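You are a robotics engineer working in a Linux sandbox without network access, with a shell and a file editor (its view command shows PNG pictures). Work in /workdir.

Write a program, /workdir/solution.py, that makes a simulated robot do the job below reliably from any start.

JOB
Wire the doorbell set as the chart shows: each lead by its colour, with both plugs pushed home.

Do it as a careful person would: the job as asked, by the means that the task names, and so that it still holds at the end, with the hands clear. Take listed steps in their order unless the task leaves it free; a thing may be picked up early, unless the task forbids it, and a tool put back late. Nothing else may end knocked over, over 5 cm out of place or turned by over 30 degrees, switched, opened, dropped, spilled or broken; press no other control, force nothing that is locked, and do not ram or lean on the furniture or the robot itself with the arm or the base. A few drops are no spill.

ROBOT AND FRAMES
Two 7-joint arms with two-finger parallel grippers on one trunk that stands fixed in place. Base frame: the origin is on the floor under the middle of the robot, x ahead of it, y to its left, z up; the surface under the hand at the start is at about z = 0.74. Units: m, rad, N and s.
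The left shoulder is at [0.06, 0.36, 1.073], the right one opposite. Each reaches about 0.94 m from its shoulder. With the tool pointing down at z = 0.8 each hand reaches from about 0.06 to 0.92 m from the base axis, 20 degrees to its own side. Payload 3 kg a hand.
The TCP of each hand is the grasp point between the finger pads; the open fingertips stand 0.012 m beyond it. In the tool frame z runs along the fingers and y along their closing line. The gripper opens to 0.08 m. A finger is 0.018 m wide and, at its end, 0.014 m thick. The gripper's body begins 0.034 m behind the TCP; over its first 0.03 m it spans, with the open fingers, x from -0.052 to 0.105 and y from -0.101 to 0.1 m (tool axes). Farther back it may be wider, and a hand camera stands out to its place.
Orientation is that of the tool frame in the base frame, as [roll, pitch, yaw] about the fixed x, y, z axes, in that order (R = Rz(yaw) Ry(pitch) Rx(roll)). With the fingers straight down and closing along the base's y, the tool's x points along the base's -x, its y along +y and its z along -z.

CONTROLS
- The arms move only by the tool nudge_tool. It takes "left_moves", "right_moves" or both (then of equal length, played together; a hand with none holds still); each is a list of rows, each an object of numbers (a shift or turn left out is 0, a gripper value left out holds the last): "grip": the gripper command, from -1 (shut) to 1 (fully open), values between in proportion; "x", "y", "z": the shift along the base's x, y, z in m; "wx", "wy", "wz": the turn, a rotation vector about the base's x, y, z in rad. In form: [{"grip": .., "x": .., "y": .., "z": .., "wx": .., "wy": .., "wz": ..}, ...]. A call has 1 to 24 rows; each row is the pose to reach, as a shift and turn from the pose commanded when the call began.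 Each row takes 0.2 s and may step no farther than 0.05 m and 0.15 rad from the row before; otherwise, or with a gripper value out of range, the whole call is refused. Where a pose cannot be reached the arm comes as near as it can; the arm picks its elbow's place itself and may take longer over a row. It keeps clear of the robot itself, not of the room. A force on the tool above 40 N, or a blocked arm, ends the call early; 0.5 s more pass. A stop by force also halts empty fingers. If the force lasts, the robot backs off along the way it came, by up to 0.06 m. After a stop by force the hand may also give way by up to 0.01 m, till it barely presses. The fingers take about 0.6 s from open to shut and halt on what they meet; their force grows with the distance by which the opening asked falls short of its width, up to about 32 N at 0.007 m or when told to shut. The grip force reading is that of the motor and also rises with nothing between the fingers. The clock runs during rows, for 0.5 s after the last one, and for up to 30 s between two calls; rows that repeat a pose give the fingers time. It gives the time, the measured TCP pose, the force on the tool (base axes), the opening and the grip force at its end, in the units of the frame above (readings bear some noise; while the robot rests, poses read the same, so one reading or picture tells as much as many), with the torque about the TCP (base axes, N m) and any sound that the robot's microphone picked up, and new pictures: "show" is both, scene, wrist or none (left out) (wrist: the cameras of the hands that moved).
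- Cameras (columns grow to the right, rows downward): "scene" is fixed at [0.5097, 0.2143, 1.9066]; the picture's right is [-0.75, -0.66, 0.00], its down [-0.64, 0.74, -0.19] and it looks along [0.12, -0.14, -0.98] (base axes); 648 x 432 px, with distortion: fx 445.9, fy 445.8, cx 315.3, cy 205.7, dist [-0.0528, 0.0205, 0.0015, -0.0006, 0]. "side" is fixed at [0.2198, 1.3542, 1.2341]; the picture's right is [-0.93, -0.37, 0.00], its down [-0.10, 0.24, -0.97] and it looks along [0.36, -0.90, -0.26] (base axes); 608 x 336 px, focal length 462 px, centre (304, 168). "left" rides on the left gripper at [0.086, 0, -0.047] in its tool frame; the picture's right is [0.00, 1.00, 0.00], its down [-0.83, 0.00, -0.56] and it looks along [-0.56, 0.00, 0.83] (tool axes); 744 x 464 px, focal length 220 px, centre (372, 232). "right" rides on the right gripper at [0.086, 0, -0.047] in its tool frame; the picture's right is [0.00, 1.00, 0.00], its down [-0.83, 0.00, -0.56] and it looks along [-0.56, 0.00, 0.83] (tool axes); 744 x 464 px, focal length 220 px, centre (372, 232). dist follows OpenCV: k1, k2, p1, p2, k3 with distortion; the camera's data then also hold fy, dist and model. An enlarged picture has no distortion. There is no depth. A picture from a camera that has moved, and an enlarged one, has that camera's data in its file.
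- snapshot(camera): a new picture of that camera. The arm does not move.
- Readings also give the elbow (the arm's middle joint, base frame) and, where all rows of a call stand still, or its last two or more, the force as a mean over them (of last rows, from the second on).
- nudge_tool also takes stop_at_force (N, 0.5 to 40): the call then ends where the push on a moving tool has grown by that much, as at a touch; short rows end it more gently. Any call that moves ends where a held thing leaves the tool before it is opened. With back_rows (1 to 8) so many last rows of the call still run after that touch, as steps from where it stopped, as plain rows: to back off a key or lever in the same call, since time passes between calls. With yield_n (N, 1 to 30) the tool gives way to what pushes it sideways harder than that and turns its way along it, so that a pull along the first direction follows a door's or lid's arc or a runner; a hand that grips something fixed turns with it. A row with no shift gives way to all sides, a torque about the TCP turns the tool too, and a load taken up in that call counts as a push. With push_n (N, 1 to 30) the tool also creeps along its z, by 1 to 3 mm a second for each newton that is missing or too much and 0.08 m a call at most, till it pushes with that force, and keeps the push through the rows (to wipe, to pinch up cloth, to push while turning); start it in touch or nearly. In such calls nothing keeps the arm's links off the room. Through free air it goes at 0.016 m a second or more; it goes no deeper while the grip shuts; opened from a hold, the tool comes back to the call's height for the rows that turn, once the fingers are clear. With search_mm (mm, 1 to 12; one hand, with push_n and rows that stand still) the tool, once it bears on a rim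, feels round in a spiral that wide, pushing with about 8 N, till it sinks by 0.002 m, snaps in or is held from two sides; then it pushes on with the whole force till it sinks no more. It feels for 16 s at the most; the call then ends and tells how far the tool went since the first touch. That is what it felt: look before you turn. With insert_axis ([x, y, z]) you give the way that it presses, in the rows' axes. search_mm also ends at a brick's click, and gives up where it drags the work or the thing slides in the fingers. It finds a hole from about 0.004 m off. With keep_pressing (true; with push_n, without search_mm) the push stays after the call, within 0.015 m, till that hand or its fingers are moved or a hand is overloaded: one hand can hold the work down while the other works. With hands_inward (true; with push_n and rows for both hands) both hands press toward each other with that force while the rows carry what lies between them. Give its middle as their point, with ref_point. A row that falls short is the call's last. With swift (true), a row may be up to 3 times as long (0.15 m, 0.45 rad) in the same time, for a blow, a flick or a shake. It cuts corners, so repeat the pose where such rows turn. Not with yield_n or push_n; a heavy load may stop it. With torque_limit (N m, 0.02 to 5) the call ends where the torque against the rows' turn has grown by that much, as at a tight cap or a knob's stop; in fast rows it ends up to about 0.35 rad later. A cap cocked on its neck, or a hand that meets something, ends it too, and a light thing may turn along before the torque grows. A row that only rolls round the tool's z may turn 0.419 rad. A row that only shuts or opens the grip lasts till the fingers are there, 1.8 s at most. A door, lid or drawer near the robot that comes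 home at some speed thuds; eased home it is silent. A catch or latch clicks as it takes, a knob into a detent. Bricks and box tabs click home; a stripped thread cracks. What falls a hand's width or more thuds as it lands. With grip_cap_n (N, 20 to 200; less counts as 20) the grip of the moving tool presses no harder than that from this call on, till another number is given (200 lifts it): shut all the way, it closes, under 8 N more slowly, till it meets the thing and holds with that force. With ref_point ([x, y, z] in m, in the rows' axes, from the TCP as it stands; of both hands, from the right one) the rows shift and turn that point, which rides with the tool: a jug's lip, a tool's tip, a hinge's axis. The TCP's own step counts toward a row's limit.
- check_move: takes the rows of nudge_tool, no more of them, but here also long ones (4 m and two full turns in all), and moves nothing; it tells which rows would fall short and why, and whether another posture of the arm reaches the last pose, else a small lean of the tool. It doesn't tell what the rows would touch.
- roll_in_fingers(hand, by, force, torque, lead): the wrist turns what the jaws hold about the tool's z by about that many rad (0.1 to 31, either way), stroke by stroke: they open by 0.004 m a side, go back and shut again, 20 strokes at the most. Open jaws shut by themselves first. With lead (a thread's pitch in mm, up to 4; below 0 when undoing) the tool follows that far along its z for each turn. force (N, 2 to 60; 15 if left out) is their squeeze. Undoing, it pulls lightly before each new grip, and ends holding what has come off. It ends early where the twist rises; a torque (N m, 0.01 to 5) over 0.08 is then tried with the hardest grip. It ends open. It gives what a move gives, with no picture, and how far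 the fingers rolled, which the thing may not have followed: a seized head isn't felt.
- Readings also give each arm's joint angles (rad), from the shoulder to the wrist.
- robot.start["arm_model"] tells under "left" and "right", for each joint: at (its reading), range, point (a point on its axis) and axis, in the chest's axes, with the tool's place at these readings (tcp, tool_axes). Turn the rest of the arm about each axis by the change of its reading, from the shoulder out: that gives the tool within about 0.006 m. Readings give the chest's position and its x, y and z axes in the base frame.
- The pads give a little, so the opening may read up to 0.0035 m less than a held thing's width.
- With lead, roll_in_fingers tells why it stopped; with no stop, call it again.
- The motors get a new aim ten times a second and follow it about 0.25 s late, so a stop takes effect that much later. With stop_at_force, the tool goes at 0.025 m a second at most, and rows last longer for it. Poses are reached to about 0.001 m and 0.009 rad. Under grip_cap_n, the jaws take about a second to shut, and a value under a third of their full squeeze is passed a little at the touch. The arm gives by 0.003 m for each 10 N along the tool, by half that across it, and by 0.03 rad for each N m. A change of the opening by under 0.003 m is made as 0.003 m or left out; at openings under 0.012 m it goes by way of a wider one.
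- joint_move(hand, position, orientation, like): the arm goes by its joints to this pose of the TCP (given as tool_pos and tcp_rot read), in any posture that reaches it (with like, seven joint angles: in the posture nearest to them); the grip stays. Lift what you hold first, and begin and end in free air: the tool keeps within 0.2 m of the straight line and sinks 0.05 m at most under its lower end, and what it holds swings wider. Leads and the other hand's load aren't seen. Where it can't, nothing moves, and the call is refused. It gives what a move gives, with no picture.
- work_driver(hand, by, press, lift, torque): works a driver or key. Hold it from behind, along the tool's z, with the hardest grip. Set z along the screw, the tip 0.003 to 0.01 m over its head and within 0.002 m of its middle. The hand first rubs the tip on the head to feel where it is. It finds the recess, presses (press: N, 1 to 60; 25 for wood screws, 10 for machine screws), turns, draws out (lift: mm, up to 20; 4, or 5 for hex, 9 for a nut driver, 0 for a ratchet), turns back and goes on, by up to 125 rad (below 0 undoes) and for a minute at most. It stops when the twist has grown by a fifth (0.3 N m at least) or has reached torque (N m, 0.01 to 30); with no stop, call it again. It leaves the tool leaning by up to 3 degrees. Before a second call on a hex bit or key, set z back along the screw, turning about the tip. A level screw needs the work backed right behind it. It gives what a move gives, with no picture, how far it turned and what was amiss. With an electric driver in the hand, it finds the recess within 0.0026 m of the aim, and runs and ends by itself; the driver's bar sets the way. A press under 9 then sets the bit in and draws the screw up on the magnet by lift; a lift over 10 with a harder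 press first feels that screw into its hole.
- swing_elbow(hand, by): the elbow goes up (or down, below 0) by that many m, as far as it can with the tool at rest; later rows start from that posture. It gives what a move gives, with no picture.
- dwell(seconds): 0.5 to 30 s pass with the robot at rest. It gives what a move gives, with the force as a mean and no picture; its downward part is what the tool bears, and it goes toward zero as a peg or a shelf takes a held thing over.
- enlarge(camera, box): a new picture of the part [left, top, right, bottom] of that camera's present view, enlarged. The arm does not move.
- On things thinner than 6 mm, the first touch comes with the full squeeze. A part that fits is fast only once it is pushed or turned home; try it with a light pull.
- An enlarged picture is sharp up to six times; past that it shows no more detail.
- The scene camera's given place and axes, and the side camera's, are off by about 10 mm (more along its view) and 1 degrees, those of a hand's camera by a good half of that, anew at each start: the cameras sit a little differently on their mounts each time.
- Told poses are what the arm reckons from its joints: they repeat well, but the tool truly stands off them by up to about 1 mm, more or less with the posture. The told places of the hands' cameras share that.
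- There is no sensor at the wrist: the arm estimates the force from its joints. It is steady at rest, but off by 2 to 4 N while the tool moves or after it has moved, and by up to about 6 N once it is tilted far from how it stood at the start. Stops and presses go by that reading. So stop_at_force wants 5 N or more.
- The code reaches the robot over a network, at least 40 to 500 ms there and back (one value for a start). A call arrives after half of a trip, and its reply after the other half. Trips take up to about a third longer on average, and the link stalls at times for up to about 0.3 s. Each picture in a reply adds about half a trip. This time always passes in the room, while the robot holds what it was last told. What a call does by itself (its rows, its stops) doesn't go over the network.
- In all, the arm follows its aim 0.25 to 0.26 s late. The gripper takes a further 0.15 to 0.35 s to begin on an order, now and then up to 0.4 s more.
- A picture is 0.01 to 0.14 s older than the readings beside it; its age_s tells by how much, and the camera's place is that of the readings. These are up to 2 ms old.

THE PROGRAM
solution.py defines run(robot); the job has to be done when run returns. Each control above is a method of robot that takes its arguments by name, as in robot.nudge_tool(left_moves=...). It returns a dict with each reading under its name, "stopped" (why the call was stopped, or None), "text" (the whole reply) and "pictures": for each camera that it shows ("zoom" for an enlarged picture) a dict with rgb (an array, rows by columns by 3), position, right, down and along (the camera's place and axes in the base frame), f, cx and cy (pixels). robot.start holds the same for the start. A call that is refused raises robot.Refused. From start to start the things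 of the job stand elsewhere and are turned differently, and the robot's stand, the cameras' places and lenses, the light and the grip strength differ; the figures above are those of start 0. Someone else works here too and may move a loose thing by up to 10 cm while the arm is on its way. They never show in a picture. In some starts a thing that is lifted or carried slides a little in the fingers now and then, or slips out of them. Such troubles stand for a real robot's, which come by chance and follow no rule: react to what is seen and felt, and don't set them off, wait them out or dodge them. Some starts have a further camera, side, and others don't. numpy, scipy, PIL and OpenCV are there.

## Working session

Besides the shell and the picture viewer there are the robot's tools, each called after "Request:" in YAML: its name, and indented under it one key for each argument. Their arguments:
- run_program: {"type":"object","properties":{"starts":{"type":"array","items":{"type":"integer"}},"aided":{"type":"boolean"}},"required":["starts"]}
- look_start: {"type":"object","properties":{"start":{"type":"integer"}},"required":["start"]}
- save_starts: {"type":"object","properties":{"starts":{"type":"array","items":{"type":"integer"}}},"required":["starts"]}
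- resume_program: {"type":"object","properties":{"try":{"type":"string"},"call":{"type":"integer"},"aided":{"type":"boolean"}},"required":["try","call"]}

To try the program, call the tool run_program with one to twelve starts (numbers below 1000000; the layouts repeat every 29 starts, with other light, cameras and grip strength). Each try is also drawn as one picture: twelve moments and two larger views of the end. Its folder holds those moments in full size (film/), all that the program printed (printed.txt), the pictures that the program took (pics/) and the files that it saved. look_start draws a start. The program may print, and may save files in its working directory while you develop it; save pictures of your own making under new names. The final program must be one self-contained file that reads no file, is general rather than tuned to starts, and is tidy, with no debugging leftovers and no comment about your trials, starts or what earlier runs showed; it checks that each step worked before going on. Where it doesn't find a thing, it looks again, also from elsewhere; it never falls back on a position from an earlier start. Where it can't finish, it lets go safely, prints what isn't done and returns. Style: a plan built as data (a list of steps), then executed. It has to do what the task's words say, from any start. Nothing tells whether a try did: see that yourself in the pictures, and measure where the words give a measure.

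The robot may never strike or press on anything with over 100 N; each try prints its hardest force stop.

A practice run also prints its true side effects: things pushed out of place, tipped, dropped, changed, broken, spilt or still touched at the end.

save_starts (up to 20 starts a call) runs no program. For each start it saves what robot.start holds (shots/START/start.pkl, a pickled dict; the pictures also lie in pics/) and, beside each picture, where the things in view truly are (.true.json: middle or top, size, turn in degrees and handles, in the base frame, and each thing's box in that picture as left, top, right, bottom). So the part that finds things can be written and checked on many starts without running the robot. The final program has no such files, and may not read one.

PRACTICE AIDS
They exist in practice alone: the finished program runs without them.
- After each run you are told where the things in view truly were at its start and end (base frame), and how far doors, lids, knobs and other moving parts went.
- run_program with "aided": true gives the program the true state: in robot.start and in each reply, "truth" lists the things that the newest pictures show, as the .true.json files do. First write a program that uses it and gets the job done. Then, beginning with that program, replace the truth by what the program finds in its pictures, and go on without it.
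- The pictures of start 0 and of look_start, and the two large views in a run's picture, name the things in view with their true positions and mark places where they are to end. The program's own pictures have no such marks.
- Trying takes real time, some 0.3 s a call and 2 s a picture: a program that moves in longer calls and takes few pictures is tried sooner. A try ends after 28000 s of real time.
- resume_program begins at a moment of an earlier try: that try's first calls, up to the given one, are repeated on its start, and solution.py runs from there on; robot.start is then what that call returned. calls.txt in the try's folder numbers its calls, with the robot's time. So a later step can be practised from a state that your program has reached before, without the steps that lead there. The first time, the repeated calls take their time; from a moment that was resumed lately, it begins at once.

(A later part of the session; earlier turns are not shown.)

```bash
cd /workdir && cat src/g_job.py
```

```text
# ---------------------------------------------------------------- handling the leads

class Job:
    """What is known of the leads, and the things that the hands do with them."""

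    def __init__(self, rig, bench):
        self.rig, self.bench = rig, bench
        rig.wall_y = bench.wall_y
        self.seated = {}
        self.loose = {}
        self.hauls = dict.fromkeys(COLOURS, 0)
        self.relays = []
        self.layout = None
        self.surveyed = None
        self.failures = 0
        self.misses = []
        self.attempt = None

    # ---- looking

    def survey(self):
        """Look at the whole table with both hands and note the loose plugs, unless nothing has been done since."""
        rig, bench = self.rig, self.bench
        if self.surveyed is rig.reply:
            return
        x, ys = ((-0.082, (0.2, 0.5)), (-0.1, (0.18, 0.42)))[self.failures % 2]
        stations = [{hand: np.array([bench.face_x + x, bench.middle_y + side * y, bench.table_z + 0.2, 0, -0.3])
                     for hand, side in SIDES.items()} for y in ys]
        for hand, side in SIDES.items():
            if side * (rig.pose(hand)[1] - bench.middle_y) < ys[0] - 0.01:
                rig.move({hand: [stations[0][hand]]})
        views = rig.look_from(stations[0], opening=OPENING) + rig.look_from(stations[1])
        for hand in SIDES:
            if rig.is_bent_back(hand) or not rig.is_at(hand, stations[1][hand], 4):
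                dev('UNWIND', hand, rig.reply[hand + "_joint angles"])
                rig.unwind(hand)
        if self.layout is None:
            bench.measure_table(views)
            rig.wall_y = bench.wall_y
            dev('table', (bench.table - (bench.face_x, bench.middle_y)).ravel())
        self.layout = Layout(bench, [bench.paint(view) for view in views])
        self.loose = {colour: self.loose_in(views, colour) for colour in COLOURS}
        self.surveyed = rig.reply

    def loose_in(self, views, colour, area=None):
        seats = self.seats(colour)
        if len(seats) == 2:
            return []
        plugs = [plug for plug in lying_plugs(self.bench, views, colour, area)
                 if all(np.linalg.norm((plug - seat)[:2]) > 0.015 for seat in seats)]
        return plugs[:2 - len(seats)]

    def seats(self, colour):
        return [self.bench.seat(socket) for socket, held in self.seated.items() if held == colour]

    def planner(self, colour, plug=None):
        plugs = [*itertools.chain(*self.loose.values()), *map(self.bench.seat, self.seated)]
        return Planner(self.rig, self.bench, self.layout, colour, [other for other in plugs if other is not plug], self.misses)

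    def look_at(self, grasp, thing, target, aside, height, pitch):
        """A close view of a target, from over the grasp and by so much toward the hand's own side of the target."""
        across = axes_of(target)[:, 1]
        across *= aside * np.sign(across @ (self.rig.shoulder[grasp.hand] - target[:3]))
        self.hover(grasp, moved(thing, *across), height, pitch)
        return self.bench.paint(self.rig.close_up(grasp.hand, target[:3], 2.5))

    def locate_plug(self, grasp, colour, plug):
        """Look at a plug from two places, and return its pose."""
        planner = self.planner(colour, plug)
        views = [self.look_at(grasp, plug, plug, 0.06, 0.12, min(grasp.tilt, 0))]
        near = self.loose_in(views, colour, plug[:2] + [[-0.045], [0.045]])
        if not near:
            raise Failure(f"the {colour} plug does not show where it was")
        plug = min(near, key=lambda seen: np.linalg.norm((seen - plug)[:2]))
        if np.isinf(planner.hindrance(grasp, plug)):
            raise Failure(f"the {colour} plug lies otherwise than it seemed")
        views.append(self.look_at(grasp, plug, plug, 0, 0.05, 0.25 if grasp.tilt >= 0 else 0.1))
        plug = measure_plug(views, colour, plug, np.array([0.01, 0.01, 0.006, 0.5, 0.2]))
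        dev('close', plug, [round(float(likeness([view], colour, plug)[0]), 2) for view in views])
        if min(likeness([view], colour, plug)[0] for view in views) < 0.4:
            raise Failure(f"the {colour} plug was not seen clearly")
        flat = self.layout.pose(plug, plug[3])
        if plug[2] < flat[2] + 0.002 and abs(plug[4]) < 0.11:
            plug = measure_plug(views, colour, flat, np.array([0.01, 0.01, 1e-5, 0.5, 1e-4]))
        return plug

    def locate_cable(self, grasp, colour, thing):
        """Look at the place of a cable grasp from two places, and return the thing, moved to fit what shows."""
        thing = self.layout.pose(thing, thing[3])
        handle = self.layout.pose(placed(thing, (*grasp.place, 0)), thing[3] + grasp.turn)
        views = [self.look_at(grasp, thing, handle, aside, height, grasp.tilt) for aside, height in ((0.06, 0.13), (0, 0.085))]
        shift, turn = sight_cable(views, colour, handle, self.layout.eye(handle))
        grasp.turn += turn
        return moved(thing, *shift[:2], z=shift[2] - 0.006 if shift[2] > 0.009 else 0)

    # ---- grasping

    def reachable(self, hand, pose):
        pose = self.rig.within_reach(hand, pose)
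        if pose is None:
            raise Failure(f"the {hand} hand cannot reach there")
        return pose

    def stand_aside(self, hand):
        """Bring a hand high over its own end of the table."""
        bench, side = self.bench, SIDES[hand]
        y = side * 0.58 + side * min(0.0, side * bench.middle_y)
        pose = np.array([self.rig.shoulder[hand][0] + 0.58, y, bench.table_z + 0.29, 0, 0])
        if not self.rig.is_at(hand, pose, 10):
            self.rig.move({hand: [pose]})

    def hover(self, grasp, thing, height, pitch):
        """Bring the other hand out of the way, and the hand over its grasp."""
        self.stand_aside(other_than(grasp.hand))
        pose = self.reachable(grasp.hand, grasp.pose_at(thing))
        path = self.bench.above_boxes([moved(pose, z=height, pitch=pitch - pose[4])])
        if self.rig.move({grasp.hand: path}, opening=grasp.opening):
            raise Failure(f"the {grasp.hand} hand was stopped on its way")

    def take_hold(self, grasp, thing):
        """Come down on the thing and shut the fingers; for a lying cable they first feel for the table."""
        rig, hand = self.rig, grasp.hand
        pose = self.reachable(hand, grasp.pose_at(thing))
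        feeling = grasp.way == "cable" and thing[2] < self.bench.table_z + PLUG_HALF_WIDTH + 0.001
        rig.go(hand, moved(pose, z=0.024))
        stopped = rig.move({hand: [moved(pose, z=0.005 * feeling)]}, step=0.005, stop_at_force=9)
        if feeling and not stopped:
            stopped = rig.move({hand: [moved(pose, z=-0.005)]}, step=0.0013, stop_at_force=6)
        short = rig.pose(hand)[2] - pose[2]
        dev('down', bool(stopped), round(short, 4), rig.reply[hand + '_wrist_force'])
        if short > 0.004:
            raise Failure("the fingers met something on their way down")
        if short > 0.0015:
            grasp.tip_height += short
        for rise in (0.0016 * feeling, 0.001, 0.001):
            rows = [{"z": rise}] * 2 if rise else []
            if not rig.nudge(hand, [*rows, {"z": rise, "grip": -1}]):
                break
            dev('SHUT STOP', rig.reply['stopped'])
        dev('shut', round(rig.pose(hand)[2] - pose[2], 4), rig.gap(hand), rig.reply[hand + '_gripper_force'], rig.reply[hand + '_wrist_force'])
        self.check_hold(grasp)

    def pick_up(self, grasp, colour, thing):
        """Look closely at a plug or a cable, and take hold of it."""
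        self.attempt = grasp, grasp.pose_at(thing)
        locate = self.locate_cable if grasp.way == "cable" else self.locate_plug
        self.take_hold(grasp, locate(grasp, colour, thing))

    def check_hold(self, grasp):
        if not grasp.least_gap < self.rig.gap(grasp.hand) < grasp.most_gap:
            raise Failure("the lead is not squarely between the fingers")

    def carry(self, grasp, path, step=0.018, **options):
        stopped = self.rig.move({grasp.hand: path}, step=step, **options)
        dev('carried', stopped, self.rig.gap(grasp.hand), self.rig.reply[grasp.hand + '_wrist_force'], self.rig.sounds)
        self.check_hold(grasp)
        if stopped:
            raise Failure(f"the lead is caught ({stopped})")

    def lift_over(self, grasp, goal, height, highest=0.14, **options):
        """Lift what the hand holds, take it round clear of the boxes, and bring it to a height above its goal."""
        bench, start, end = self.bench, self.rig.pose(grasp.hand), self.reachable(grasp.hand, grasp.pose_at(goal))
        level = bench.table_z + min(highest, 0.07 + 0.5 * np.linalg.norm((end - start)[:2]))
        path = bench.above_boxes([moved(start, z=level - start[2]), moved(end, z=min(level, bench.table_z + 0.1) - end[2])])
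        self.carry(grasp, [*path, moved(end, z=height)], **options)

    def set_down(self, grasp, goal, opening=0.0):
        end = self.reachable(grasp.hand, grasp.pose_at(goal))
        self.rig.move({grasp.hand: [moved(end, z=0.004 if grasp.way == "cable" else 0.0005)]}, step=0.004, stop_at_force=6)
        self.rig.open_to(grasp.hand, max(opening, grasp.opening))
        self.rise(grasp.hand)

    def rise(self, hand):
        pose, level = self.rig.pose(hand), self.bench.table_z + 0.14
        if pose[2] < level - 0.01:
            self.rig.move({hand: [moved(pose, z=level - pose[2])]}, step=0.02)

    def give_up_hold(self, hand):
        """Put down whatever the hand has lifted, well before the boxes, let go and rise."""
        rig, bench = self.rig, self.bench
        pose, holding = rig.pose(hand), rig.reply[hand + "_gripper_force"] > 5 and rig.gap(hand) > 0.001
        if holding and pose[2] > bench.table_z + 0.034:
            pose[0] = min(pose[0], bench.face_x - 0.14)
            rig.move({hand: [pose, moved(pose, z=bench.table_z + 0.022 - pose[2])]}, step=0.005, stop_at_force=10)
        if holding or rig.gap(hand) < 0.025:
            rig.open_to(hand, max(OPENING, rig.gap(hand) + 0.015))
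        self.rise(hand)

    def recover(self, failure):
        """Note a failed attempt and free both hands."""
        dev('FAIL', failure)
        self.misses += [self.attempt] if self.attempt else []
        self.attempt = self.surveyed = None
        self.failures += 1
        for hand in SIDES:
            self.give_up_hold(hand)

    def persist(self, done, act, tries):
        """Survey the table and act until the survey shows that it is done. Returns whether it is."""
        self.misses, self.failures = [], 0
        for tries_left in range(tries, -1, -1):
            self.attempt = None
            try:
                if self.rig.heard("pop"):
                    self.press_all()
                self.survey()
                if done():
                    return True
                if not tries_left or self.failures >= 6:
                    break
                act()
            except Failure as failure:
                self.recover(failure)
        return False

    # ---- laying a lead out

    def lies_in(self, colour, berth):
        """Whether the lead has been laid in its berth; the more often it has been hauled, the less is asked."""
        plugs, hauls = self.loose[colour], self.hauls[colour]
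        if not hauls or len(plugs) < 2:
            return hauls >= 6
        distance = max(np.linalg.norm((plug - berth)[:2]) for plug in plugs)
        turn = max(abs(wrapped(plug[3] - berth[3])) for plug in plugs)
        laid = [other for other in COLOURS if other != colour and self.hauls[other]]
        room = self.layout.distance_from(laid)(np.array(plugs)).min() if laid else np.inf
        apart = np.linalg.norm((plugs[0] - plugs[1])[:2])
        dev('lies', colour, hauls, np.array([distance, turn, room, apart]))
        if hauls >= 3:
            return hauls >= 6 or distance < 0.15 and turn < 1.8
        return distance < 0.125 and turn < 1.2 and room > 0.015 and apart > 0.038

    def haul(self, colour, wanted):
        """Lift the lead until it hangs free, and lay it down plugs first.

        It is taken by its fold, to be laid folded; where no hand can get at the fold, it is stretched out first.
        """
        bench, ends = self.bench, self.loose[colour] or [self.layout.thickest(colour)]
        cost, grasp, thing, route = self.planner(colour).haul(ends, wanted)
        by_fold = np.isfinite(cost)
        if not by_fold:
            cost, grasp, thing, route = cheapest(self.planner(colour, plug).fetch(ends, wanted, plug)
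                                                 for plug in (None, *self.loose[colour]))
        if np.isinf(cost):
            raise Failure(f"no hand can get at the {colour} lead")
        dev(f'# {"haul" if by_fold else "fetch"} {colour} t={self.rig.reply["time_s"]:.0f}', thing[[0,1,3]], f'{cost:.1f}', grasp.hand, grasp.way, grasp.tilt, np.round(grasp.place, 3), round(grasp.turn, 1), route[0][[0,1,3]], route[1][:2])
        self.pick_up(grasp, colour, thing)
        start, end = self.rig.pose(grasp.hand), self.reachable(grasp.hand, grasp.pose_at(route[1]))
        x, y = self.layout.points(colour).mean(0)[:2]
        above = np.array([np.clip(x, bench.table[0, 0] + 0.13, bench.face_x - 0.08), y, end[2], *start[3:]])
        landing, length = np.append(route[0][:2], end[2:]), np.linalg.norm((route[1] - route[0])[:2])
        height = length + (0.1 if by_fold else 0.06)
        self.carry(grasp, [moved(start, z=0.09), moved(above, z=0.7 * height), moved(above, z=height), moved(landing, z=height)], 0.025)
        self.carry(grasp, [moved(landing, z=length + 0.015), moved(end, z=0.015)])
        self.set_down(grasp, route[1], 0.05)
        self.hauls[colour] += int(by_fold)

    def lay_out(self, colour, berth):
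        """Lay a lead folded in a berth."""
        return self.persist(lambda: self.lies_in(colour, berth), lambda: self.haul(colour, berth), 9)

    # ---- plugging a lead in

    def push(self, grasp, socket):
        """Push the held plug toward the bottom of its socket. Returns whether it snapped in."""
        home = self.reachable(grasp.hand, grasp.pose_at(self.bench.seat(socket)))
        self.rig.heard("snap")
        stopped = self.rig.move({grasp.hand: [moved(home, x=0.009)]}, step=0.003, stop_at_force=24)
        dev('push', bool(stopped), self.rig.sounds, ((self.rig.pose(grasp.hand) - home) * 1e3).round(1), self.rig.reply[grasp.hand + '_wrist_force'])
        return self.rig.heard("snap")

    def leave_home(self, grasp):
        """Let go of a seated plug while pressing on it, so that it cannot be drawn back."""
        rig, hand = self.rig, grasp.hand
        press = float(np.clip((10 + rig.reply[hand + "_wrist_force"][0]) * GIVE, -0.004, 0.003))
        stopped = rig.nudge(hand, [{"x": press / 2}, {"x": press}, {"x": press}, {"x": press, "grip": OPENING / 0.04 - 1}])
        dev('left', stopped, round(press, 4), rig.gap(hand), rig.sounds)
        if rig.gap(hand) < OPENING - 0.004:
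            rig.open_to(hand, OPENING)
        self.rise(hand)

    def plug_in(self, grasp, socket):
        """Take the held plug to its socket and push it until it snaps in, feeling for the hole if need be."""
        rig, hand, seat = self.rig, grasp.hand, self.bench.seat(socket)
        self.lift_over(grasp, moved(seat, x=-0.03), 0.02)
        rig.move({hand: [self.reachable(hand, grasp.pose_at(moved(seat, x=-0.025)))]}, step=0.005, stop_at_force=12)
        if not self.push(grasp, socket):
            rig.nudge(hand, [{}] * 10, push_n=20, search_mm=5, insert_axis=[1, 0, 0])
            dev('search', rig.sounds, (rig.pose(hand) - grasp.pose_at(seat)) * 1e3, rig.reply[hand + '_wrist_force'], rig.reply['stopped'])
            if not rig.heard("snap"):
                raise Failure("the plug did not snap in")
        self.leave_home(grasp)

    def ends(self, colour, sockets):
        """The lead's loose ends by the socket that each is to go to, so that the lead gets no kink."""
        plugs = list(self.loose[colour])
        free = [socket for socket in sorted(sockets) if socket not in self.seated]
        known = plugs + self.seats(colour)
        while len(plugs) < len(free):
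            plugs.append(self.layout.far_end(colour, known[-1] if known else self.layout.thickest(colour)))
            known.append(plugs[-1])
        if self.relays:
            socket, spot = self.relays[-1]
            return dict(zip(sorted(free, key=lambda other: other != socket),
                            sorted(plugs, key=lambda plug: np.linalg.norm((plug - spot)[:2]))))
        heading = sum(axes_of(plug)[:, 0] for plug in plugs)
        left = np.cross((0, 0, 1), heading) if np.linalg.norm(heading) > 1 else np.array([0, 1, 0])
        return dict(zip(free, sorted(plugs, key=lambda plug: plug[:3] @ left)))

    def advance(self, colour, sockets):
        """Take one loose plug of the lead to its socket, or to a better place to take it from."""
        anchor, options = next(iter(self.seats(colour)), None), []
        for socket, plug in self.ends(colour, sockets).items():
            seen = any(plug is other for other in self.loose[colour])
            used = [spot for bound, spot in self.relays if bound == socket]
            cost, grasp, _, spot = self.planner(colour, plug).bring(plug, socket, anchor, seen, used)
            options.append((cost + 10 * abs(self.bench.sockets[socket, 1] - plug[1]) - 4 * bool(used), grasp, spot, plug, socket))
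        cost, grasp, spot, plug, socket = min(options, key=lambda option: option[0])
        if np.isinf(cost):
            raise Failure(f"no hand can get at the {colour} plug")
        dev(f'# {colour} {socket} t={self.rig.reply["time_s"]:.0f}', plug[[0,1,3]], f'{cost:.1f}', grasp.hand, grasp.way, np.round(grasp.place, 3), round(grasp.turn, 1), grasp.tilt, None if spot is None else spot[[0,1,3]])
        self.pick_up(grasp, colour, plug)
        self.relays.append((socket, moved(self.bench.seat(socket), x=-0.12) if spot is None else spot))
        if spot is None:
            self.plug_in(grasp, socket)
            self.seated[socket] = colour
            self.relays.clear()
        else:
            self.lift_over(grasp, spot, 0.018)
            self.set_down(grasp, spot)

    def wire(self, colour, sockets):
        """Put both plugs of a lead into its sockets."""
        self.relays.clear()
        return self.persist(lambda: len(self.seats(colour)) == 2, lambda: self.advance(colour, sockets), 14)

    # ---- making sure

    def press_home(self, socket):
        """Take hold of a seated plug again and push it as far as it goes. Returns whether it was in its socket."""
        rig, seat = self.rig, self.bench.seat(socket)
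        grasp = min(fitting_grasps(rig, self.bench, socket),
                    key=lambda grasp: grasp.cost + abs(seat[1] - rig.shoulder[grasp.hand][1]))
        dev(f'# press {socket} t={rig.reply["time_s"]:.0f}', grasp.hand)
        try:
            self.hover(grasp, seat, 0.11, grasp.tilt)
            self.take_hold(grasp, seat)
        except Failure as failure:
            dev('FAIL', failure)
            there = rig.gap(grasp.hand) > grasp.least_gap
            rig.open_to(grasp.hand, OPENING)
            self.rise(grasp.hand)
            return there
        self.push(grasp, socket)
        resisted = rig.reply["stopped"] or rig.reply[grasp.hand + "_wrist_force"][0] < -8
        self.leave_home(grasp)
        return bool(resisted)

    def press_all(self):
        """Press every seated plug home, and forget those that have come out."""
        self.seated = {socket: colour for socket, colour in sorted(self.seated.items()) if self.press_home(socket)}
        self.relays.clear()

    def secure(self, wiring):
        """Press every plug home, as later leads may have tugged at it, and plug in again what has come out."""
        for rounds_left in (2, 1, 0):
            self.press_all()
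            if len(self.seated) == SOCKET_COUNT or not rounds_left:
                break
            for colour, sockets in wiring.items():
                if len(self.seats(colour)) < 2:
                    self.wire(colour, sockets)
        return len(self.seated) == SOCKET_COUNT

    def withdraw(self):
        for hand in SIDES:
            self.give_up_hold(hand)
            self.stand_aside(hand)
        return True


def make_plan(bench, wiring):
    """The steps of the job, each a method of Job and its arguments.

    No finished lead may come to lie over a loose one. So all leads are first laid side by side, each
    before its own sockets, and each is looked at again before its turn.
    """
    order = sorted(wiring, key=lambda colour: sum(wiring[colour]))
    places = ((-0.13, -0.35, 1.05), (-0.135, 0.03, -1.05), (-0.135, 0.25, -1.05), (-0.075, 0.47, -0.8))
    berths = {colour: np.array([bench.face_x + x, bench.middle_y + y, bench.table_z + PLUG_HALF_WIDTH, yaw, 0])
              for colour, (x, y, yaw) in zip(order, places)}
    right, middle, left, far_left = order
    plan = [("lay_out", colour, berths[colour]) for colour in (far_left, right, left, middle, left)]
    for colour in (middle, left, far_left, right):
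        plan += [("lay_out", colour, berths[colour]), ("wire", colour, wiring[colour])]
    return plan + [("secure", wiring), ("withdraw",)]
```

```bash
cd /workdir && cat src/d_bench.py src/e_plugs.py
```

```text
# ---------------------------------------------------------------- the table, the boxes and the hand

def block(xs, ys, zs):
    return grid(xs, ys, zs).reshape(-1, 3)


def hand_solids(gap):
    """Convex solids that hold what a hand's camera sees of its own hand, in the hand's frame."""
    fingers = [np.vstack([block((-0.009, 0.009), (side * gap / 2, side * (gap / 2 + 0.015)), -0.012),
                          block((-0.011, 0.011), (side * gap / 2, side * (gap / 2 + 0.020)), 0.010),
                          block((-0.013, 0.013), (side * gap / 2, side * (gap / 2 + 0.038)), 0.035)])
               for side in (1, -1)]
    return fingers + [block((-0.022, 0.022), (-0.1, 0.1), (0.033, 0.06))]


def hand_points(gap):
    """Points on the underside of a hand, in its frame."""
    across = np.linspace(-0.1, 0.1, 21)
    return np.vstack([*hand_solids(gap)[:2], block((-0.018, 0.018), across, 0.034), block((-0.03, 0.03), across, 0.06),
                      block((0.03, 0.053), (-0.02, 0, 0.02), 0.045),
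                      block(np.linspace(-0.11, -0.06, 4), (-0.025, 0, 0.025), 0.033)])


class Bench:
    """The table and the row of boxes, as they follow from the sockets."""

    def __init__(self, sockets):
        self.face_x, height = np.median(sockets, axis=0)[::2]
        self.sockets = block(self.face_x, sockets[:, 1], height)
        self.table_z = height - SOCKET_HEIGHT
        self.middle_y = sockets[:, 1].mean()
        self.table = np.array([[self.face_x - 0.25, self.middle_y - 0.45], [self.face_x, self.middle_y + 0.45]])
        rows = np.split(sockets[:, 1], np.flatnonzero(np.diff(sockets[:, 1]) > 2 * BOX_HALF_WIDTH) + 1)
        self.boxes, self.tops = [], []
        for ys in rows:
            depth = 2 * BOX_HALF_WIDTH if len(ys) == 1 else WIDE_BOX_DEPTH
            self.boxes.append(block((self.face_x, self.face_x + depth), (ys[0] - BOX_HALF_WIDTH, ys[-1] + BOX_HALF_WIDTH),
                                    (self.table_z, self.table_z + BOX_HEIGHT)))
            if len(ys) == 1:
                self.tops.append(self.boxes[-1] + block((0.006, -0.006), (0.006, -0.006), (BOX_HEIGHT, BOX_TOP_HEIGHT)))
        self.chart_zone = block((self.face_x + 0.13, self.face_x + 0.4), self.middle_y + np.array([-0.4, 0.4]),
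                                (self.table_z, self.table_z + 0.3))

    @property
    def wall_y(self):
        """The place of the wall that stands at the table's right end."""
        return self.table[0, 1] - 0.05

    def seat(self, socket):
        """The pose of a plug that is home in a socket."""
        return np.array([*self.sockets[socket] - (PLUG_HALF_LENGTH, 0, 0), 0, 0])

    def has_top(self, socket):
        return any(top[0, 1] < self.sockets[socket, 1] < top[-1, 1] for top in self.tops)

    def plane(self, pitch, height, area=None):
        """A grid of points at a height above the table, or above an area of it."""
        return grid(*(np.arange(*ends, pitch) for ends in np.transpose(self.table if area is None else area)),
                    self.table_z + height)

    def above_boxes(self, poses):
        """The poses of a hand, raised until the way through them is clear of the boxes."""
        for _ in range(25):
            way = np.linspace(poses[0], poses[-1], 1 + 14 * (len(poses) - 1))
            if all(self.clearance(placed(pose, hand_points(OPENING))) > 0.012 for pose in way):
                break
            poses = [moved(pose, z=0.005) for pose in poses]
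        return poses

    def clearance(self, points):
        """The least distance of the points from the boxes and the chart."""
        solids = np.array([*self.boxes, *self.tops, self.chart_zone])
        outside = np.maximum(solids[:, :1] - points, points - solids[:, -1:])
        return np.linalg.norm(np.maximum(outside, 0), axis=2).min()

    def margin(self, point):
        """How far a point is inside the table's edges."""
        return min(*(point[:2] - self.table[0]), *(self.table[1] - point[:2]))

    def measure_table(self, views):
        """Find the table's edges in the views."""
        xs, ys = self.face_x + np.arange(-0.5, 0.22, 0.004), self.middle_y + np.arange(-0.9, 0.9, 0.004)
        plane = grid(xs, ys, self.table_z)
        seen = np.any([view.sample(np.float32(self.tints(view)[-1]), plane) > 0.5 for view in views], axis=0)
        along_x, along_y = xs[seen.sum(1) > 60], ys[seen.sum(0) > 30]
        if len(along_x) and len(along_y):
            self.table = np.array([[along_x[0], along_y[0]], [along_x[-1], along_y[-1]]])

    def tints(self, view):
        """Redness, blueness and lightness against the table; the masks of what is hidden, and of bare table."""
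        scale = view.focal / 220
        hand = view.cover([placed(view.hand_pose, solid) for solid in hand_solids(view.gap)], int(3 * scale))
        hidden = hand | view.cover([*self.boxes, *self.tops, self.chart_zone], int(2 * scale))
        logs = np.log(cv2.GaussianBlur(view.rgb, (0, 0), 0.7) + 3)
        tints = np.stack([logs[..., 0] - logs[..., 1], logs[..., 2] - logs[..., 1], logs[..., 1]], -1)
        top = self.table_mask(view) & ~hidden
        red, blue, light = np.moveaxis(tints - np.median(tints[top if top.any() else ...].reshape(-1, 3)[::7], 0), -1, 0)
        bare = (np.abs(red) < 0.13) & (blue - 0.25 * light < 0.22) & ~hidden
        return red, blue, light, ~top, bare

    def table_mask(self, view):
        rows, columns = np.indices(view.rgb.shape[:2]) + 0.5
        rays = np.stack([columns - view.centre[0], rows - view.centre[1], 0 * rows + view.focal], -1) @ view.axes.T
        spots = view.origin[:2] + rays[..., :2] * (self.table_z - view.origin[2]) / np.minimum(rays[..., 2:], -1e-6)
        return np.all((spots > self.table[0] + 0.002) & (spots < self.table[1] - 0.002), axis=-1)

    def paint(self, view):
        """Give the view its `shares`: for each colour, how far a pixel shows it; NaN where no table would show."""
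        red, blue, light, hidden, bare = self.tints(view)
        bare, window = np.float32(bare & ~hidden), (int(0.23 * view.focal),) * 2

        def local(tint):
            return tint - cv2.blur(tint * bare, window) / (cv2.blur(bare, window) + 0.02)

        def over(value, width):
            return np.clip(value / width + 0.5, 0, 1)

        shares = {"red": over(red - 0.35, 0.2),
                  "green": over(-red - 0.30, 0.2) * over(0.38 - blue, 0.1),
                  "blue": over(local(blue - 0.6 * light) - 0.68, 0.16) * over(blue - 0.38, 0.1) * over(-red - 0.08, 0.06)}
        near_blue = cv2.dilate(shares["blue"], np.ones((5, 5), np.uint8))
        shares["white"] = (over(local(blue - 0.25 * light) - 0.18, 0.1) * over(0.2 - np.abs(red + 0.1), 0.1)
                           * over(local(light) + 0.8, 0.2) * (1 - near_blue))
        view.shares = {name: np.where(hidden, np.nan, share).astype(np.float32) for name, share in shares.items()}
        return view


# ---------------------------------------------------------------- finding plugs

PLUG_RIM = [(0.0035 * np.sign([np.cos(corner), np.sin(corner)]) + 0.004 * np.array([np.cos(corner + turn), np.sin(corner + turn)]))
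            for corner in np.pi * np.array([0.25, 0.75, 1.25, 1.75]) for turn in np.pi * np.linspace(-0.25, 0.25, 4)]
PLUG_BODY = np.array([(x, *point) for x in (-PLUG_HALF_LENGTH, PLUG_HALF_LENGTH) for point in PLUG_RIM])


def outline(view, colour, plug, reach):
    """Points on the outline of a plug's body, their outward steps of 1 m in pixels, and the colour across it."""
    pixels = view.project(placed(plug, PLUG_BODY))
    hull = cv2.convexHull(pixels.astype(np.float32), returnPoints=False).ravel()
    hull = np.append(hull, hull[0])
    edges = np.diff(pixels[hull], axis=0)
    lengths = np.linalg.norm(edges, axis=1) + 1e-9
    way = np.append(0, np.cumsum(lengths))
    stations = (np.arange(60) + 0.5) / 60 * way[-1]
    points = np.column_stack([np.interp(stations, way, column) for column in PLUG_BODY[hull].T])
    scale = view.focal / max((plug[:3] - view.origin) @ view.axes[:, 2], 0.02)
    outward = (edges[:, ::-1] * (1, -1) * scale / lengths[:, None])[np.searchsorted(way, stations) - 1]
    across = view.project(placed(plug, points))[:, None] + outward[:, None] * np.linspace(-reach, reach, 21)[:, None]
    return points, outward, view.read(view.shares[colour], across, np.nan)


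def likeness(views, colour, plug, reach=0.0025):
    """How well the views show a plug's body there, up to 1, and how much of its outline they show."""
    rises, fills = [], []
    for view in views:
        profiles = outline(view, colour, plug, reach)[2]
        rises.append(profiles[:, 0] - profiles[:, -1])
        fills.append(view.sample(view.shares[colour], placed(plug, block((-0.01, 0, 0.01), (-0.003, 0.003), 0)), np.nan))
    rises, fills = (values[np.isfinite(values)] for values in (np.concatenate(rises), np.concatenate(fills)))
    return (rises.sum() / max(len(rises), 45)) * (fills.mean() if len(fills) else 0.0), len(rises) / 60


def fit_plug(views, colour, guess, slack):
    """The pose near `guess` whose outline fits the views; `slack` tells how far each figure may be off."""
    plug, steps = np.array(guess, float), np.array([1e-4, 1e-4, 1e-4, 1e-2, 1e-2, 1e-2])[:len(guess)]
    for reach in (0.006, 0.005, 0.004, 0.003, 0.002, 0.002, 0.002):
        rows, errors = [np.diag(1 / slack)], [(guess - plug) / slack]
        for view in views:
            points, outward, profiles = outline(view, colour, plug, reach)
            good = (profiles[:, 0] > 0.6) & (profiles[:, -1] < 0.4) & np.isfinite(profiles.sum(1))
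            error = (profiles[good].mean(1) - 0.5) * 2 * reach
            pixels = [view.project(placed(plug + step, points[good])) for step in (0, *np.diag(steps))]
            slope = np.sum((np.array(pixels[1:]) - pixels[0]) * outward[good], 2).T / steps / np.sum(outward[0] ** 2)
            weight = 1 / (0.001 + 2 / np.linalg.norm(outward[0])) / np.hypot(1, 4 * error / reach)
            rows.append(slope * weight[:, None])
            errors.append(error * weight)
        plug += np.linalg.lstsq(np.vstack(rows), np.concatenate(errors), rcond=None)[0]
    return plug


def measure_plug(views, colour, guess, slack):
    """As `fit_plug`, but allowing for the roll of the square body, which makes it look larger."""
    fits = [fit_plug(views, colour, np.append(guess, roll), np.append(slack, 0.5)) for roll in (0, 0.4, 0.8, -0.4)]
    return max(fits, key=lambda plug: likeness(views, colour, plug, 0.0006)[0])[:5]


def tail(views, colour, plug):
    """How much the views show of a strain relief and a cable behind the plug."""
    sleeve = placed(plug, block((-0.018, -0.020, -0.022), (-0.002, 0, 0.002), 0))
    cable = placed(plug, grid((-0.028, -0.031, -0.034), np.linspace(-0.004, 0.004, 7), -0.001))
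    total = 0.0
    for view in views:
        share = view.shares[colour]
        total += np.nan_to_num(view.sample(share, sleeve, np.nan), nan=0.5).mean()
        total += np.nan_to_num(view.sample(share, cable, np.nan), nan=0.5).max(1).mean()
    return total


def turned_round(plug):
    return np.array([*plug[:3], wrapped(plug[3] + np.pi), -plug[4]])


def lying_plugs(bench, views, colour, area=None):
    """The plugs of a colour that lie on the table, or on the given area of it, the clearest first."""
    pitch = 0.0015
    plane = bench.plane(pitch, PLUG_HALF_WIDTH, area)
    slack = np.array([0.03, 0.03, 0.003, 1.0, 0.1])
    found = []
    for view in views:
        steep = np.linalg.norm(plane[..., :2] - view.origin[:2], axis=-1) < 2.2 * (view.origin[2] - bench.table_z)
        thickness = ndimage.distance_transform_edt((view.sample(view.shares[colour], plane) > 0.5) & steep) * pitch
        cores = ndimage.uniform_filter(thickness, 7)
        for spot in plane[(cores == ndimage.maximum_filter(cores, 11)) & (thickness > 0.0045) & (thickness < 0.02)]:
            if any(np.linalg.norm(spot - plug[:3]) < 0.012 and score > 0.78 for score, plug in found):
                continue
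            guesses = [np.array([*spot, yaw, 0]) for yaw in np.arange(0, np.pi, np.pi / 12)]
            plug = max(guesses, key=lambda guess: likeness([view], colour, guess)[0])
            guesses = [np.append(placed(plug, (x, 0, 0)), plug[3:]) for x in np.linspace(-0.009, 0.009, 7)]
            plug = max(guesses, key=lambda guess: likeness([view], colour, guess)[0])
            plug = fit_plug(views, colour, fit_plug([view], colour, plug, slack), slack)
            score = likeness(views, colour, plug)[0]
            lead = (tail(views, colour, plug) - tail(views, colour, turned_round(plug))) / len(views)
            if score + min(abs(lead), 0.3) > 0.7:
                found.append((score, plug if lead > 0 else turned_round(plug)))
    plugs = []
    for _, plug in sorted(found, key=lambda entry: -entry[0]):
        if all(np.linalg.norm(plug[:3] - other[:3]) > 0.012 for other in plugs):
            plugs.append(plug)
    return plugs


def sight_cable(views, colour, handle, eye):
    """The shift and turn from a handle, which was seen from `eye`, to the cable itself; it may be off the table."""
    aside, up, turn = block(np.arange(-14, 15) * 0.001, np.arange(-1, 26) * 0.002, np.linspace(-0.45, 0.45, 7)).T
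    seen_at = handle[:3] - (0, 0, PLUG_HALF_WIDTH - CABLE_HEIGHT)
    shifts = np.outer(aside, axes_of(handle)[:, 1]) + np.outer(up, (eye - seen_at) / (eye - seen_at)[2])
    along = np.column_stack([np.cos(handle[3] + turn), np.sin(handle[3] + turn), 0 * turn])
    piece = block(np.linspace(-0.007, 0.007, 5), (-0.0012, 0, 0.0012), 0)
    points = (seen_at + shifts)[:, None] + piece[:, :1] * along[:, None] + piece[:, 1:2] * np.cross((0, 0, 1), along)[:, None]
    score = np.prod([np.nan_to_num(view.sample(view.shares[colour], points, np.nan), nan=0.4).mean(1) for view in views], axis=0)
    best = np.argmax(score - 10 * np.abs(aside) - 3 * np.abs(up) - 0.2 * np.abs(turn))
    dev('cable', round(float(score[best]), 2), round(aside[best], 3), round(up[best], 3), round(turn[best], 2))
    if score[best] < 0.3:
        raise Failure(f"the {colour} cable does not show where it was")
    return shifts[best], turn[best]


class Layout:
    """Where the leads lie on the table, as a set of views shows them."""

    PITCH = 0.002

    def __init__(self, bench, views):
        self.plane = bench.plane(self.PITCH, CABLE_HEIGHT)
        self.eyes = [view.origin for view in views]
        distance = np.array([np.linalg.norm(self.plane - view.origin, axis=-1) for view in views])
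        self.masks = {}
        for colour in COLOURS:
            shares = np.array([view.sample(view.shares[colour], self.plane, np.nan) for view in views])
            mask = np.choose(np.argmin(distance + np.isnan(shares), axis=0), shares) > 0.4
            parts, _ = ndimage.label(mask, np.ones((3, 3)))
            self.masks[colour] = mask & (np.bincount(parts.ravel())[parts] > 15)

    def points(self, colour):
        if not self.masks[colour].any():
            raise Failure(f"the {colour} lead is not to be seen")
        return self.plane[self.masks[colour]]

    def pose(self, point, yaw):
        return np.array([*point[:2], self.plane[0, 0, 2] - CABLE_HEIGHT + PLUG_HALF_WIDTH, yaw, 0])

    def eye(self, point):
        """Where a point of the table was seen from."""
        return min(self.eyes, key=lambda eye: np.linalg.norm(eye - point[:3]))

    def distance_from(self, colours):
        """A function that gives the distance of places from the leads of these colours."""
        distance = ndimage.distance_transform_edt(~np.any([self.masks[colour] for colour in colours], axis=0))

        def at(points):
            cells = (points[:, :2] - self.plane[0, 0, :2]).T / self.PITCH
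            return ndimage.map_coordinates(distance, cells, order=0, mode="nearest") * self.PITCH
        return at

    def ways(self, colour, starts):
        """For each start, the way from there to each point of a lead, along the lead; short gaps are bridged."""
        points = self.points(colour)
        tree = cKDTree(points)
        links = tree.sparse_distance_matrix(tree, 0.025, output_type="coo_matrix")
        links.data += 6 * np.maximum(links.data - 0.01, 0)
        distances, nearest = tree.query(np.array(starts)[:, :3])
        costs, previous = dijkstra(links, indices=nearest, return_predecessors=True)
        ways = np.where(np.isinf(costs), np.inf, distances[:, None])
        for way, cost, before in zip(ways, costs, previous):
            steps = np.linalg.norm(points - points[np.maximum(before, 0)], axis=1)
            for index in np.argsort(cost)[1:np.isfinite(cost).sum()]:
                way[index] = way[before[index]] + steps[index]
        return ways

    def fold(self, colour, ends):
        """The pose of a lead's middle, with x along the lead toward its plugs; it is guessed if out of sight."""
        points, way = self.points(colour), self.ways(colour, ends).min(0)
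        depth = np.minimum(way, LEAD_LENGTH - way)
        tip = points[depth > depth.max() - 0.005].mean(0)
        legs = points[np.abs(depth - depth.max() / 2) < depth.max() / 4 + 0.005].mean(0)
        fold = self.pose(tip, np.arctan2(legs[1] - tip[1], legs[0] - tip[0]))
        return self.pose(placed(fold, (min(0.0, depth.max() - FOLDED_LENGTH), 0, 0)), fold[3])

    def thickest(self, colour):
        """The place where a lead looks thickest, as it does at a plug."""
        thickness = ndimage.distance_transform_edt(self.masks[colour])[self.masks[colour]]
        return self.pose(self.points(colour)[np.argmax(thickness)], 0)

    def far_end(self, colour, start):
        """A pose for the place where a lead is last seen when followed from `start`."""
        points, way = self.points(colour), self.ways(colour, [start])[0]
        way[np.isinf(way)] = 0
        end = points[np.argmax(way)]
        heading = end - points[way > way.max() - 0.04].mean(0)
        return self.pose(end, np.arctan2(heading[1], heading[0]))

    def handles(self, colour, ends):
        """Places where a cable runs by itself: a pose with x toward the nearest end, and the ways to there from the ends."""
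        points, ways = self.points(colour), self.ways(colour, ends)
        tree = cKDTree(points)
        for index in np.unique(np.round(points[:, :2] / 0.012), axis=0, return_index=True)[1]:
            near = tree.query_ball_point(points[index], 0.014)
            piece = points[near, :2]
            spread, directions = np.linalg.eigh(np.cov(piece.T) if len(near) > 5 else np.eye(2))
            if spread[0] < 0.003 ** 2 and spread[1] > 0.006 ** 2 and ways[:, index].min() > 0.045:
                onward = piece[np.argmin(ways[:, near].min(0))] - piece.mean(0)
                x, y = directions[:, 1] * np.copysign(1, onward @ directions[:, 1])
                yield self.pose(piece.mean(0), np.arctan2(y, x)), ways[:, index]
```

```bash
cd /workdir && cat src/c_sockets.py src/c_chart.py src/h_run.py src/dev_rec.py src/x_try.py mk.sh; cat res.py
```

```text
# ---------------------------------------------------------------- sockets and camera calibration

def brassiness(view):
    return view.rgb @ np.array([0.5, 0.7, -0.4], np.float32)


def fit_ring(view, brass, centre):
    """The centre of the ring near `centre`, its distance judged by its size, or None if it is no ring."""
    angles = np.linspace(0, 2 * np.pi, 48, endpoint=False)
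    spokes = np.column_stack([0 * angles, np.cos(angles), np.sin(angles)])
    design = np.column_stack([spokes[:, 1:], np.ones(len(angles))])
    radii = np.arange(0.006, 0.0145, 0.0002)
    for _ in range(3):
        profiles = view.sample(brass, centre + spokes[:, None] * radii[:, None])
        if profiles.min() <= 0 or np.median(profiles[:, 0]) < 1.15 * np.median(profiles[:, -1]):
            return None
        fall = -ndimage.gaussian_filter1d(profiles, 2, axis=1, order=1)
        weight = np.maximum(fall - 0.5 * fall.max(1, keepdims=True), 0) + 1e-9
        edge = weight @ radii / weight.sum(1)
        good = np.ones(len(edge), bool)
        for _ in range(4):
            circle = np.linalg.lstsq(design[good], edge[good], rcond=None)[0]
            error = np.abs(design @ circle - edge)
            good = error < max(0.0003, 2 * np.median(error))
        centre = view.origin + (centre + (0, *circle[:2]) - view.origin) * RING_RADIUS / circle[2]
    return centre if np.percentile(error, 85) < 0.0005 else None


def find_rings(view, face_xs):
    """The centres of the socket rings on upright faces near the planes x = face_xs."""
    radius = np.hypot(*np.mgrid[-14:15, -14:15]) * 0.001
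    template = cv2.GaussianBlur(((radius < RING_RADIUS) & (radius > 0.003)).astype(np.float32), (0, 0), 1.0)
    brass, height, rings = brassiness(view), TABLE_Z + SOCKET_HEIGHT, []
    for x in face_xs:
        plane = grid(x, np.arange(-0.7, 0.7, 0.001), height + np.arange(-0.045, 0.045, 0.001))
        match = cv2.matchTemplate(view.sample(brass, plane), template, cv2.TM_CCOEFF_NORMED)
        for i, j in zip(*np.nonzero((match == ndimage.maximum_filter(match, 15)) & (match > 0.72))):
            ring = fit_ring(view, brass, plane[i + 14, j + 14])
            if ring is not None and abs(ring[2] - height) < 0.03:
                if all(abs(ring[1] - other[1]) > 0.02 for other in rings):
                    rings.append(ring)
    return rings


def adjust(sightings, fix):
    """Bundle adjustment: the sockets' centres and the cameras' fixes that explain the sightings.

    A sighting is a view and the pixel of a ring in it; `sightings` has a list of them for each socket.
    Returns the centres, the fixes and, for each sighting, its error in pixels.
    """
    hands = list(fix)
    flat = [(index, view, pixel) for index, group in enumerate(sightings) for view, pixel, _ in group]
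    socket = np.array([index for index, _, _ in flat])
    camera = np.array([hands.index(view.hand) for _, view, _ in flat])
    origins = np.array([view.told_origin for _, view, _ in flat])
    axes = np.array([view.told_axes for _, view, _ in flat])
    focal = np.array([[view.focal] for _, view, _ in flat])
    seen = np.array([pixel - view.centre for _, view, pixel in flat])

    def errors(unknown):
        fixes, centres = unknown[:12].reshape(2, 6)[camera], unknown[12:].reshape(-1, 3)[socket]
        local = np.einsum("nij,ni->nj", axes, centres - origins) - fixes[:, :3]
        local = Rotation.from_rotvec(-fixes[:, 3:]).apply(local)
        return np.append(focal * local[:, :2] / local[:, 2:] - seen, unknown[:12] * 10)

    guess = [np.median([ring for _, _, ring in group], axis=0) for group in sightings]
    start = np.concatenate([fix[hand] for hand in hands] + guess)
    best = least_squares(errors, start, x_scale=0.001, loss="soft_l1", f_scale=0.3)
    error = np.linalg.norm(best.fun[:-12].reshape(-1, 2), axis=1)
    return best.x[12:].reshape(-1, 3), dict(zip(hands, best.x[:12].reshape(2, 6))), error


def group_rings(views, face_x, slant):
    """The rings seen at no more than a slant, by socket from right to left; those seen once are dropped."""
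    rays = [(view, ring - view.origin) for view in views for ring in find_rings(view, [face_x])]
    rays = [(view, ray) for view, ray in rays if abs(ray[1]) < slant * ray[0]]
    if not rays:
        raise Failure("the sockets were not found again")
    face_x = np.median([view.origin[0] + ray[0] for view, ray in rays])
    rings = [(view, view.origin + ray * (face_x - view.origin[0]) / ray[0]) for view, ray in rays]
    groups = []
    for view, ring in sorted(rings, key=lambda sighting: sighting[1][1]):
        if not groups or ring[1] - groups[-1][-1][2][1] > 0.018:
            groups.append([])
        groups[-1].append((view, view.project(ring), ring))
    return [group for group in groups if len(group) > 1]


def find_sockets(rig):
    """Look at the row of sockets from several poses and calibrate both cameras on them.

    Returns the sockets' centres, from right to left, and the views.
    """
    for x, y, z in ((0.52, 0.2, 0.92), (0.58, 0.3, 0.92), (0.46, 0.25, 0.95)):
        views = rig.look_from({hand: (x, side * y, z, 0, 0.5) for hand, side in SIDES.items()}, opening=OPENING)
        rings = np.array([ring for view in views for ring in find_rings(view, np.arange(0.6, 0.95, 0.02))])
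        if len(rings) >= 6:
            break
    else:
        raise Failure("the sockets were not found")
    face_x = np.median(rings[:, 0])
    along = rings[np.abs(rings[:, 0] - face_x) < 0.03, 1]
    middle_y = (along.min() + along.max()) / 2

    rounds = [[(-0.13, 0.20, 0.88, 0.0, 0.8), (-0.12, 0.19, 0.87, 0.6, 0.4), (-0.11, 0.20, 0.87, 0.0, 0.2),
               (-0.11, 0.28, 0.87, -0.6, 0.4), (-0.12, 0.30, 0.87, 0.0, 0.5)],
              [(-0.16, 0.35, 0.86, 0.3, 0.5), (-0.16, 0.17, 0.86, -0.3, 0.5)],
              [(-0.10, 0.24, 0.88, 0.2, 0.4), (-0.20, 0.22, 0.86, 0.0, 0.3)]]
    for poses in rounds:
        for x, y, z, yaw, pitch in poses:
            views += rig.look_from({hand: (face_x + x, middle_y + side * y, z, side * yaw, pitch)
                                    for hand, side in SIDES.items()})
        by_hand = [[view for view in views if view.hand == hand] for hand in SIDES]
        for batches, slant in ((by_hand, 1.2), ([views], 2.0)):
            groups = [group for batch in batches for group in group_rings(batch, face_x, slant)]
            sockets, rig.fix, error = adjust(groups, rig.fix)
            face_x = np.median(sockets[:, 0])
            for view in views:
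                view.correct(rig.fix[view.hand])
        if len(sockets) == SOCKET_COUNT and np.percentile(error, 80) < 1.2:
            return sockets, views
    raise Failure(f"{len(sockets)} sockets were found instead of {SOCKET_COUNT}")


# ---------------------------------------------------------------- reading the chart

def upright(view, x, ys, zs):
    """What a view shows of an upright plane across the base's x, as a picture that reads from left to right."""
    return view.sample(view.rgb, grid(x, ys[::-1], zs[::-1]).transpose(1, 0, 2))


def name_plates(picture):
    """The dark plates in a picture of the chart at 1 mm a pixel, each as its middle and its light word."""
    grey = picture.mean(2)
    dark = grey < 0.65 * ndimage.maximum_filter(cv2.GaussianBlur(grey, (0, 0), 2), 61)
    solid = ndimage.binary_fill_holes(ndimage.binary_opening(dark, np.ones((3, 3))))
    solid = np.uint8(ndimage.binary_opening(solid, np.ones((21, 5))))
    frame, plates = np.float32([(-4, -4), (132, -4), (132, 36), (-4, 36)]), []
    for contour in cv2.findContours(solid, cv2.RETR_EXTERNAL, cv2.CHAIN_APPROX_NONE)[0]:
        points = np.float32(contour[:, 0])
        corners = points[np.argmax(points @ [[-1, 1, 1, -1], [-2, -2, 2, 2]], axis=0)]
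        width, height = np.linalg.norm(corners[[1, 3]] - corners[0], axis=1)
        if 60 < width < 190 and 2.2 * height < width < 5.5 * height:
            plate = cv2.warpPerspective(grey, cv2.getPerspectiveTransform(corners, frame), (128, 32))
            left, top, across, down = cv2.boundingRect(np.uint8(plate >= np.percentile(plate, (20, 97)).mean()))
            plates.append((corners.mean(0), plate[max(top - 2, 0):top + down + 2, max(left - 2, 0):left + across + 2]))
    return plates


def socket_label(views, socket):
    """The writing over a socket, at 0.7 mm a pixel, from the view that shows it largest."""
    patch = socket + block(0, (-0.03, 0.03), (0.015, 0.035))[[0, 1, 3, 2]]

    def size(view):
        pixels = view.project(patch)
        return cv2.contourArea(np.float32(pixels)) * np.all(np.abs(pixels - view.centre) < view.centre)

    ys, zs = socket[1] + np.arange(-0.038, 0.038, 0.0007), socket[2] + np.arange(0.012, 0.037, 0.0007)
    return upright(max(views, key=size), socket[0], ys, zs).mean(2)


def resemblance(word, label):
    """How well a word, in any size, matches a label; up to 1."""
    sizes = itertools.product(range(60, 108, 3), range(12, 28, 3))
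    return max(cv2.matchTemplate(label, cv2.resize(word, size, interpolation=cv2.INTER_AREA), cv2.TM_CCOEFF_NORMED).max()
               for size in sizes)


def line_colour(picture, start, end):
    """The colour of the line that the chart draws between two plates."""
    columns, rows = np.int32(np.linspace(start, end, 40)[14:26, None] + block(0, np.arange(-4, 14), 0)[:, :2]).T
    logs = np.log(picture[rows, columns] + 3)
    logs = np.median(logs, axis=1) - np.percentile(logs, 70, axis=(0, 1))
    return COLOURS[np.argmax([*(logs - logs.mean(1, keepdims=True)).max(0), 0.2])]


def read_rows(picture, labels, on_indicator):
    """The two sockets of each colour as a picture of the chart gives them, or None if it is not clear."""
    plates = [(middle, np.array([resemblance(word, label) for label in labels])) for middle, word in name_plates(picture)]
    if len(plates) < SOCKET_COUNT:
        return None
    plates = sorted(sorted(plates, key=lambda plate: -plate[1].max())[:SOCKET_COUNT], key=lambda plate: plate[0][0])
    places, named = [], []
    for column, sockets in ((plates[:4], np.flatnonzero(on_indicator)), (plates[4:], np.flatnonzero(~on_indicator))):
        middles, match = map(np.array, zip(*sorted(column, key=lambda plate: plate[0][1])))
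        order = linear_sum_assignment(match[:, sockets], maximize=True)[1]
        dev('match', np.round([match[i, sockets[order[i]]] - np.delete(match[i, sockets], order[i]).max() for i in range(4)], 2), match[range(4), sockets[order]].round(2))
        if np.sum(match[:, sockets].argmax(1) == order) < 3:
            return None
        places.append(middles)
        named.append(sockets[order].tolist())
    wiring = {line_colour(picture, *ends): sockets for ends, sockets in zip(zip(*places), zip(*named))}
    return wiring if len(wiring) == len(COLOURS) else None


def read_chart(rig, bench, views):
    """Look at the chart until it can be read. Returns the two sockets of each colour."""
    labels = [socket_label(views, socket) for socket in bench.sockets]
    on_indicator = np.array([not bench.has_top(socket) for socket in range(SOCKET_COUNT)])
    middle = np.array([bench.face_x + 0.27, bench.middle_y, bench.table_z + 0.15])
    for x, y, z, zoom in ((-0.13, 0.19, 0.26, 2.0), (-0.08, 0.16, 0.23, 2.0), (-0.16, 0.24, 0.3, 1.5)):
        rig.look_from({hand: (bench.face_x + x, bench.middle_y + side * y, bench.table_z + z, -0.2 * side, 0.6)
                       for hand, side in SIDES.items()})
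        for hand in SIDES:
            picture = upright(rig.close_up(hand, middle, zoom), middle[0],
                              middle[1] + np.arange(-0.42, 0.42, 0.001), middle[2] + np.arange(-0.2, 0.15, 0.001))
            wiring = read_rows(picture, labels, on_indicator)
            if wiring:
                return wiring
    raise Failure("the chart could not be read")


def run(robot):
    rig = Rig(robot)
    try:
        sockets, views = find_sockets(rig)
        dev('cal', sockets, rig.fix)
        bench = Bench(sockets)
        wiring = read_chart(rig, bench, views)
        dev('wiring', wiring)
    except Failure as failure:
        print(f"No lead is wired: {failure}.")
        return
    job = Job(rig, bench)
    for step, *arguments in make_plan(bench, wiring):
        try:
            done = getattr(job, step)(*arguments)
        except Failure as failure:
            print(f"The step {step} broke off: {failure}.")
            done = False
        dev('GAVE UP' if not done else 'ok', step, arguments[:1])
    missing = [colour for colour in wiring if len(job.seats(colour)) < 2]
    print(f"Not done: the {' and '.join(missing)} lead is not plugged in." if missing else "All leads are wired as the chart shows.")



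class _Rec:
    def __init__(s, robot):
        import pickle
        s._r = robot; s.start = robot.start; s.Refused = robot.Refused; s.log = [('start', {}, s._strip(robot.start))]
    @staticmethod
    def _strip(rep):
        rep = dict(rep)
        rep['pictures'] = {c: {k: v for k, v in p.items() if k != 'rgb'} for c, p in rep.get('pictures', {}).items()}
        return rep
    def __getattr__(s, name):
        def call(**kw):
            rep = getattr(s._r, name)(**kw)
            s.log.append((name, kw, s._strip(rep)))
            return rep
        return call
    def save(s):
        import pickle
        pickle.dump(s.log, open('log.pkl', 'wb'))

_LOG=[]
def dev(*a):
    if a[0]=='cal':
        import pickle
        return pickle.dump(a[1:],open('cal.pkl','wb'))
    _LOG.append(f'[{len(_REC.log)-1}] '+' '.join(str(x) for x in a))

_run=run
def run(robot):
    import traceback
    global _REC
    np.set_printoptions(precision=3, suppress=True, linewidth=200)
    _REC=rec=_Rec(robot)
    try:
        _run(rec)
    except Exception:
        dev(traceback.format_exc()); print('CRASH')
    finally:
        rec.save(); open('dev.txt','w').write('\n'.join(_LOG)+'\n')
cat src/a_head.py src/b_robot.py src/c_sockets.py src/d_bench.py src/c_chart.py src/e_plugs.py src/f_grasp.py src/g_job.py src/h_run.py src/dev_rec.py src/x_try.py > solution.py
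"""res.py prefix : truth summary is only in the tool reply; this prints dev failures"""
import sys,glob,re
for d in sorted(glob.glob(f'runs/{sys.argv[1]}_*'),key=lambda s:int(s.split('start')[1])):
    L=open(d+'/dev.txt').read().splitlines()
    print(d,sum('# ' in l for l in L),'tries')
    for l in L:
        if re.search('FAIL|GAVE|Trace|Error|search|pop',l): print('   ',l[:170])
```

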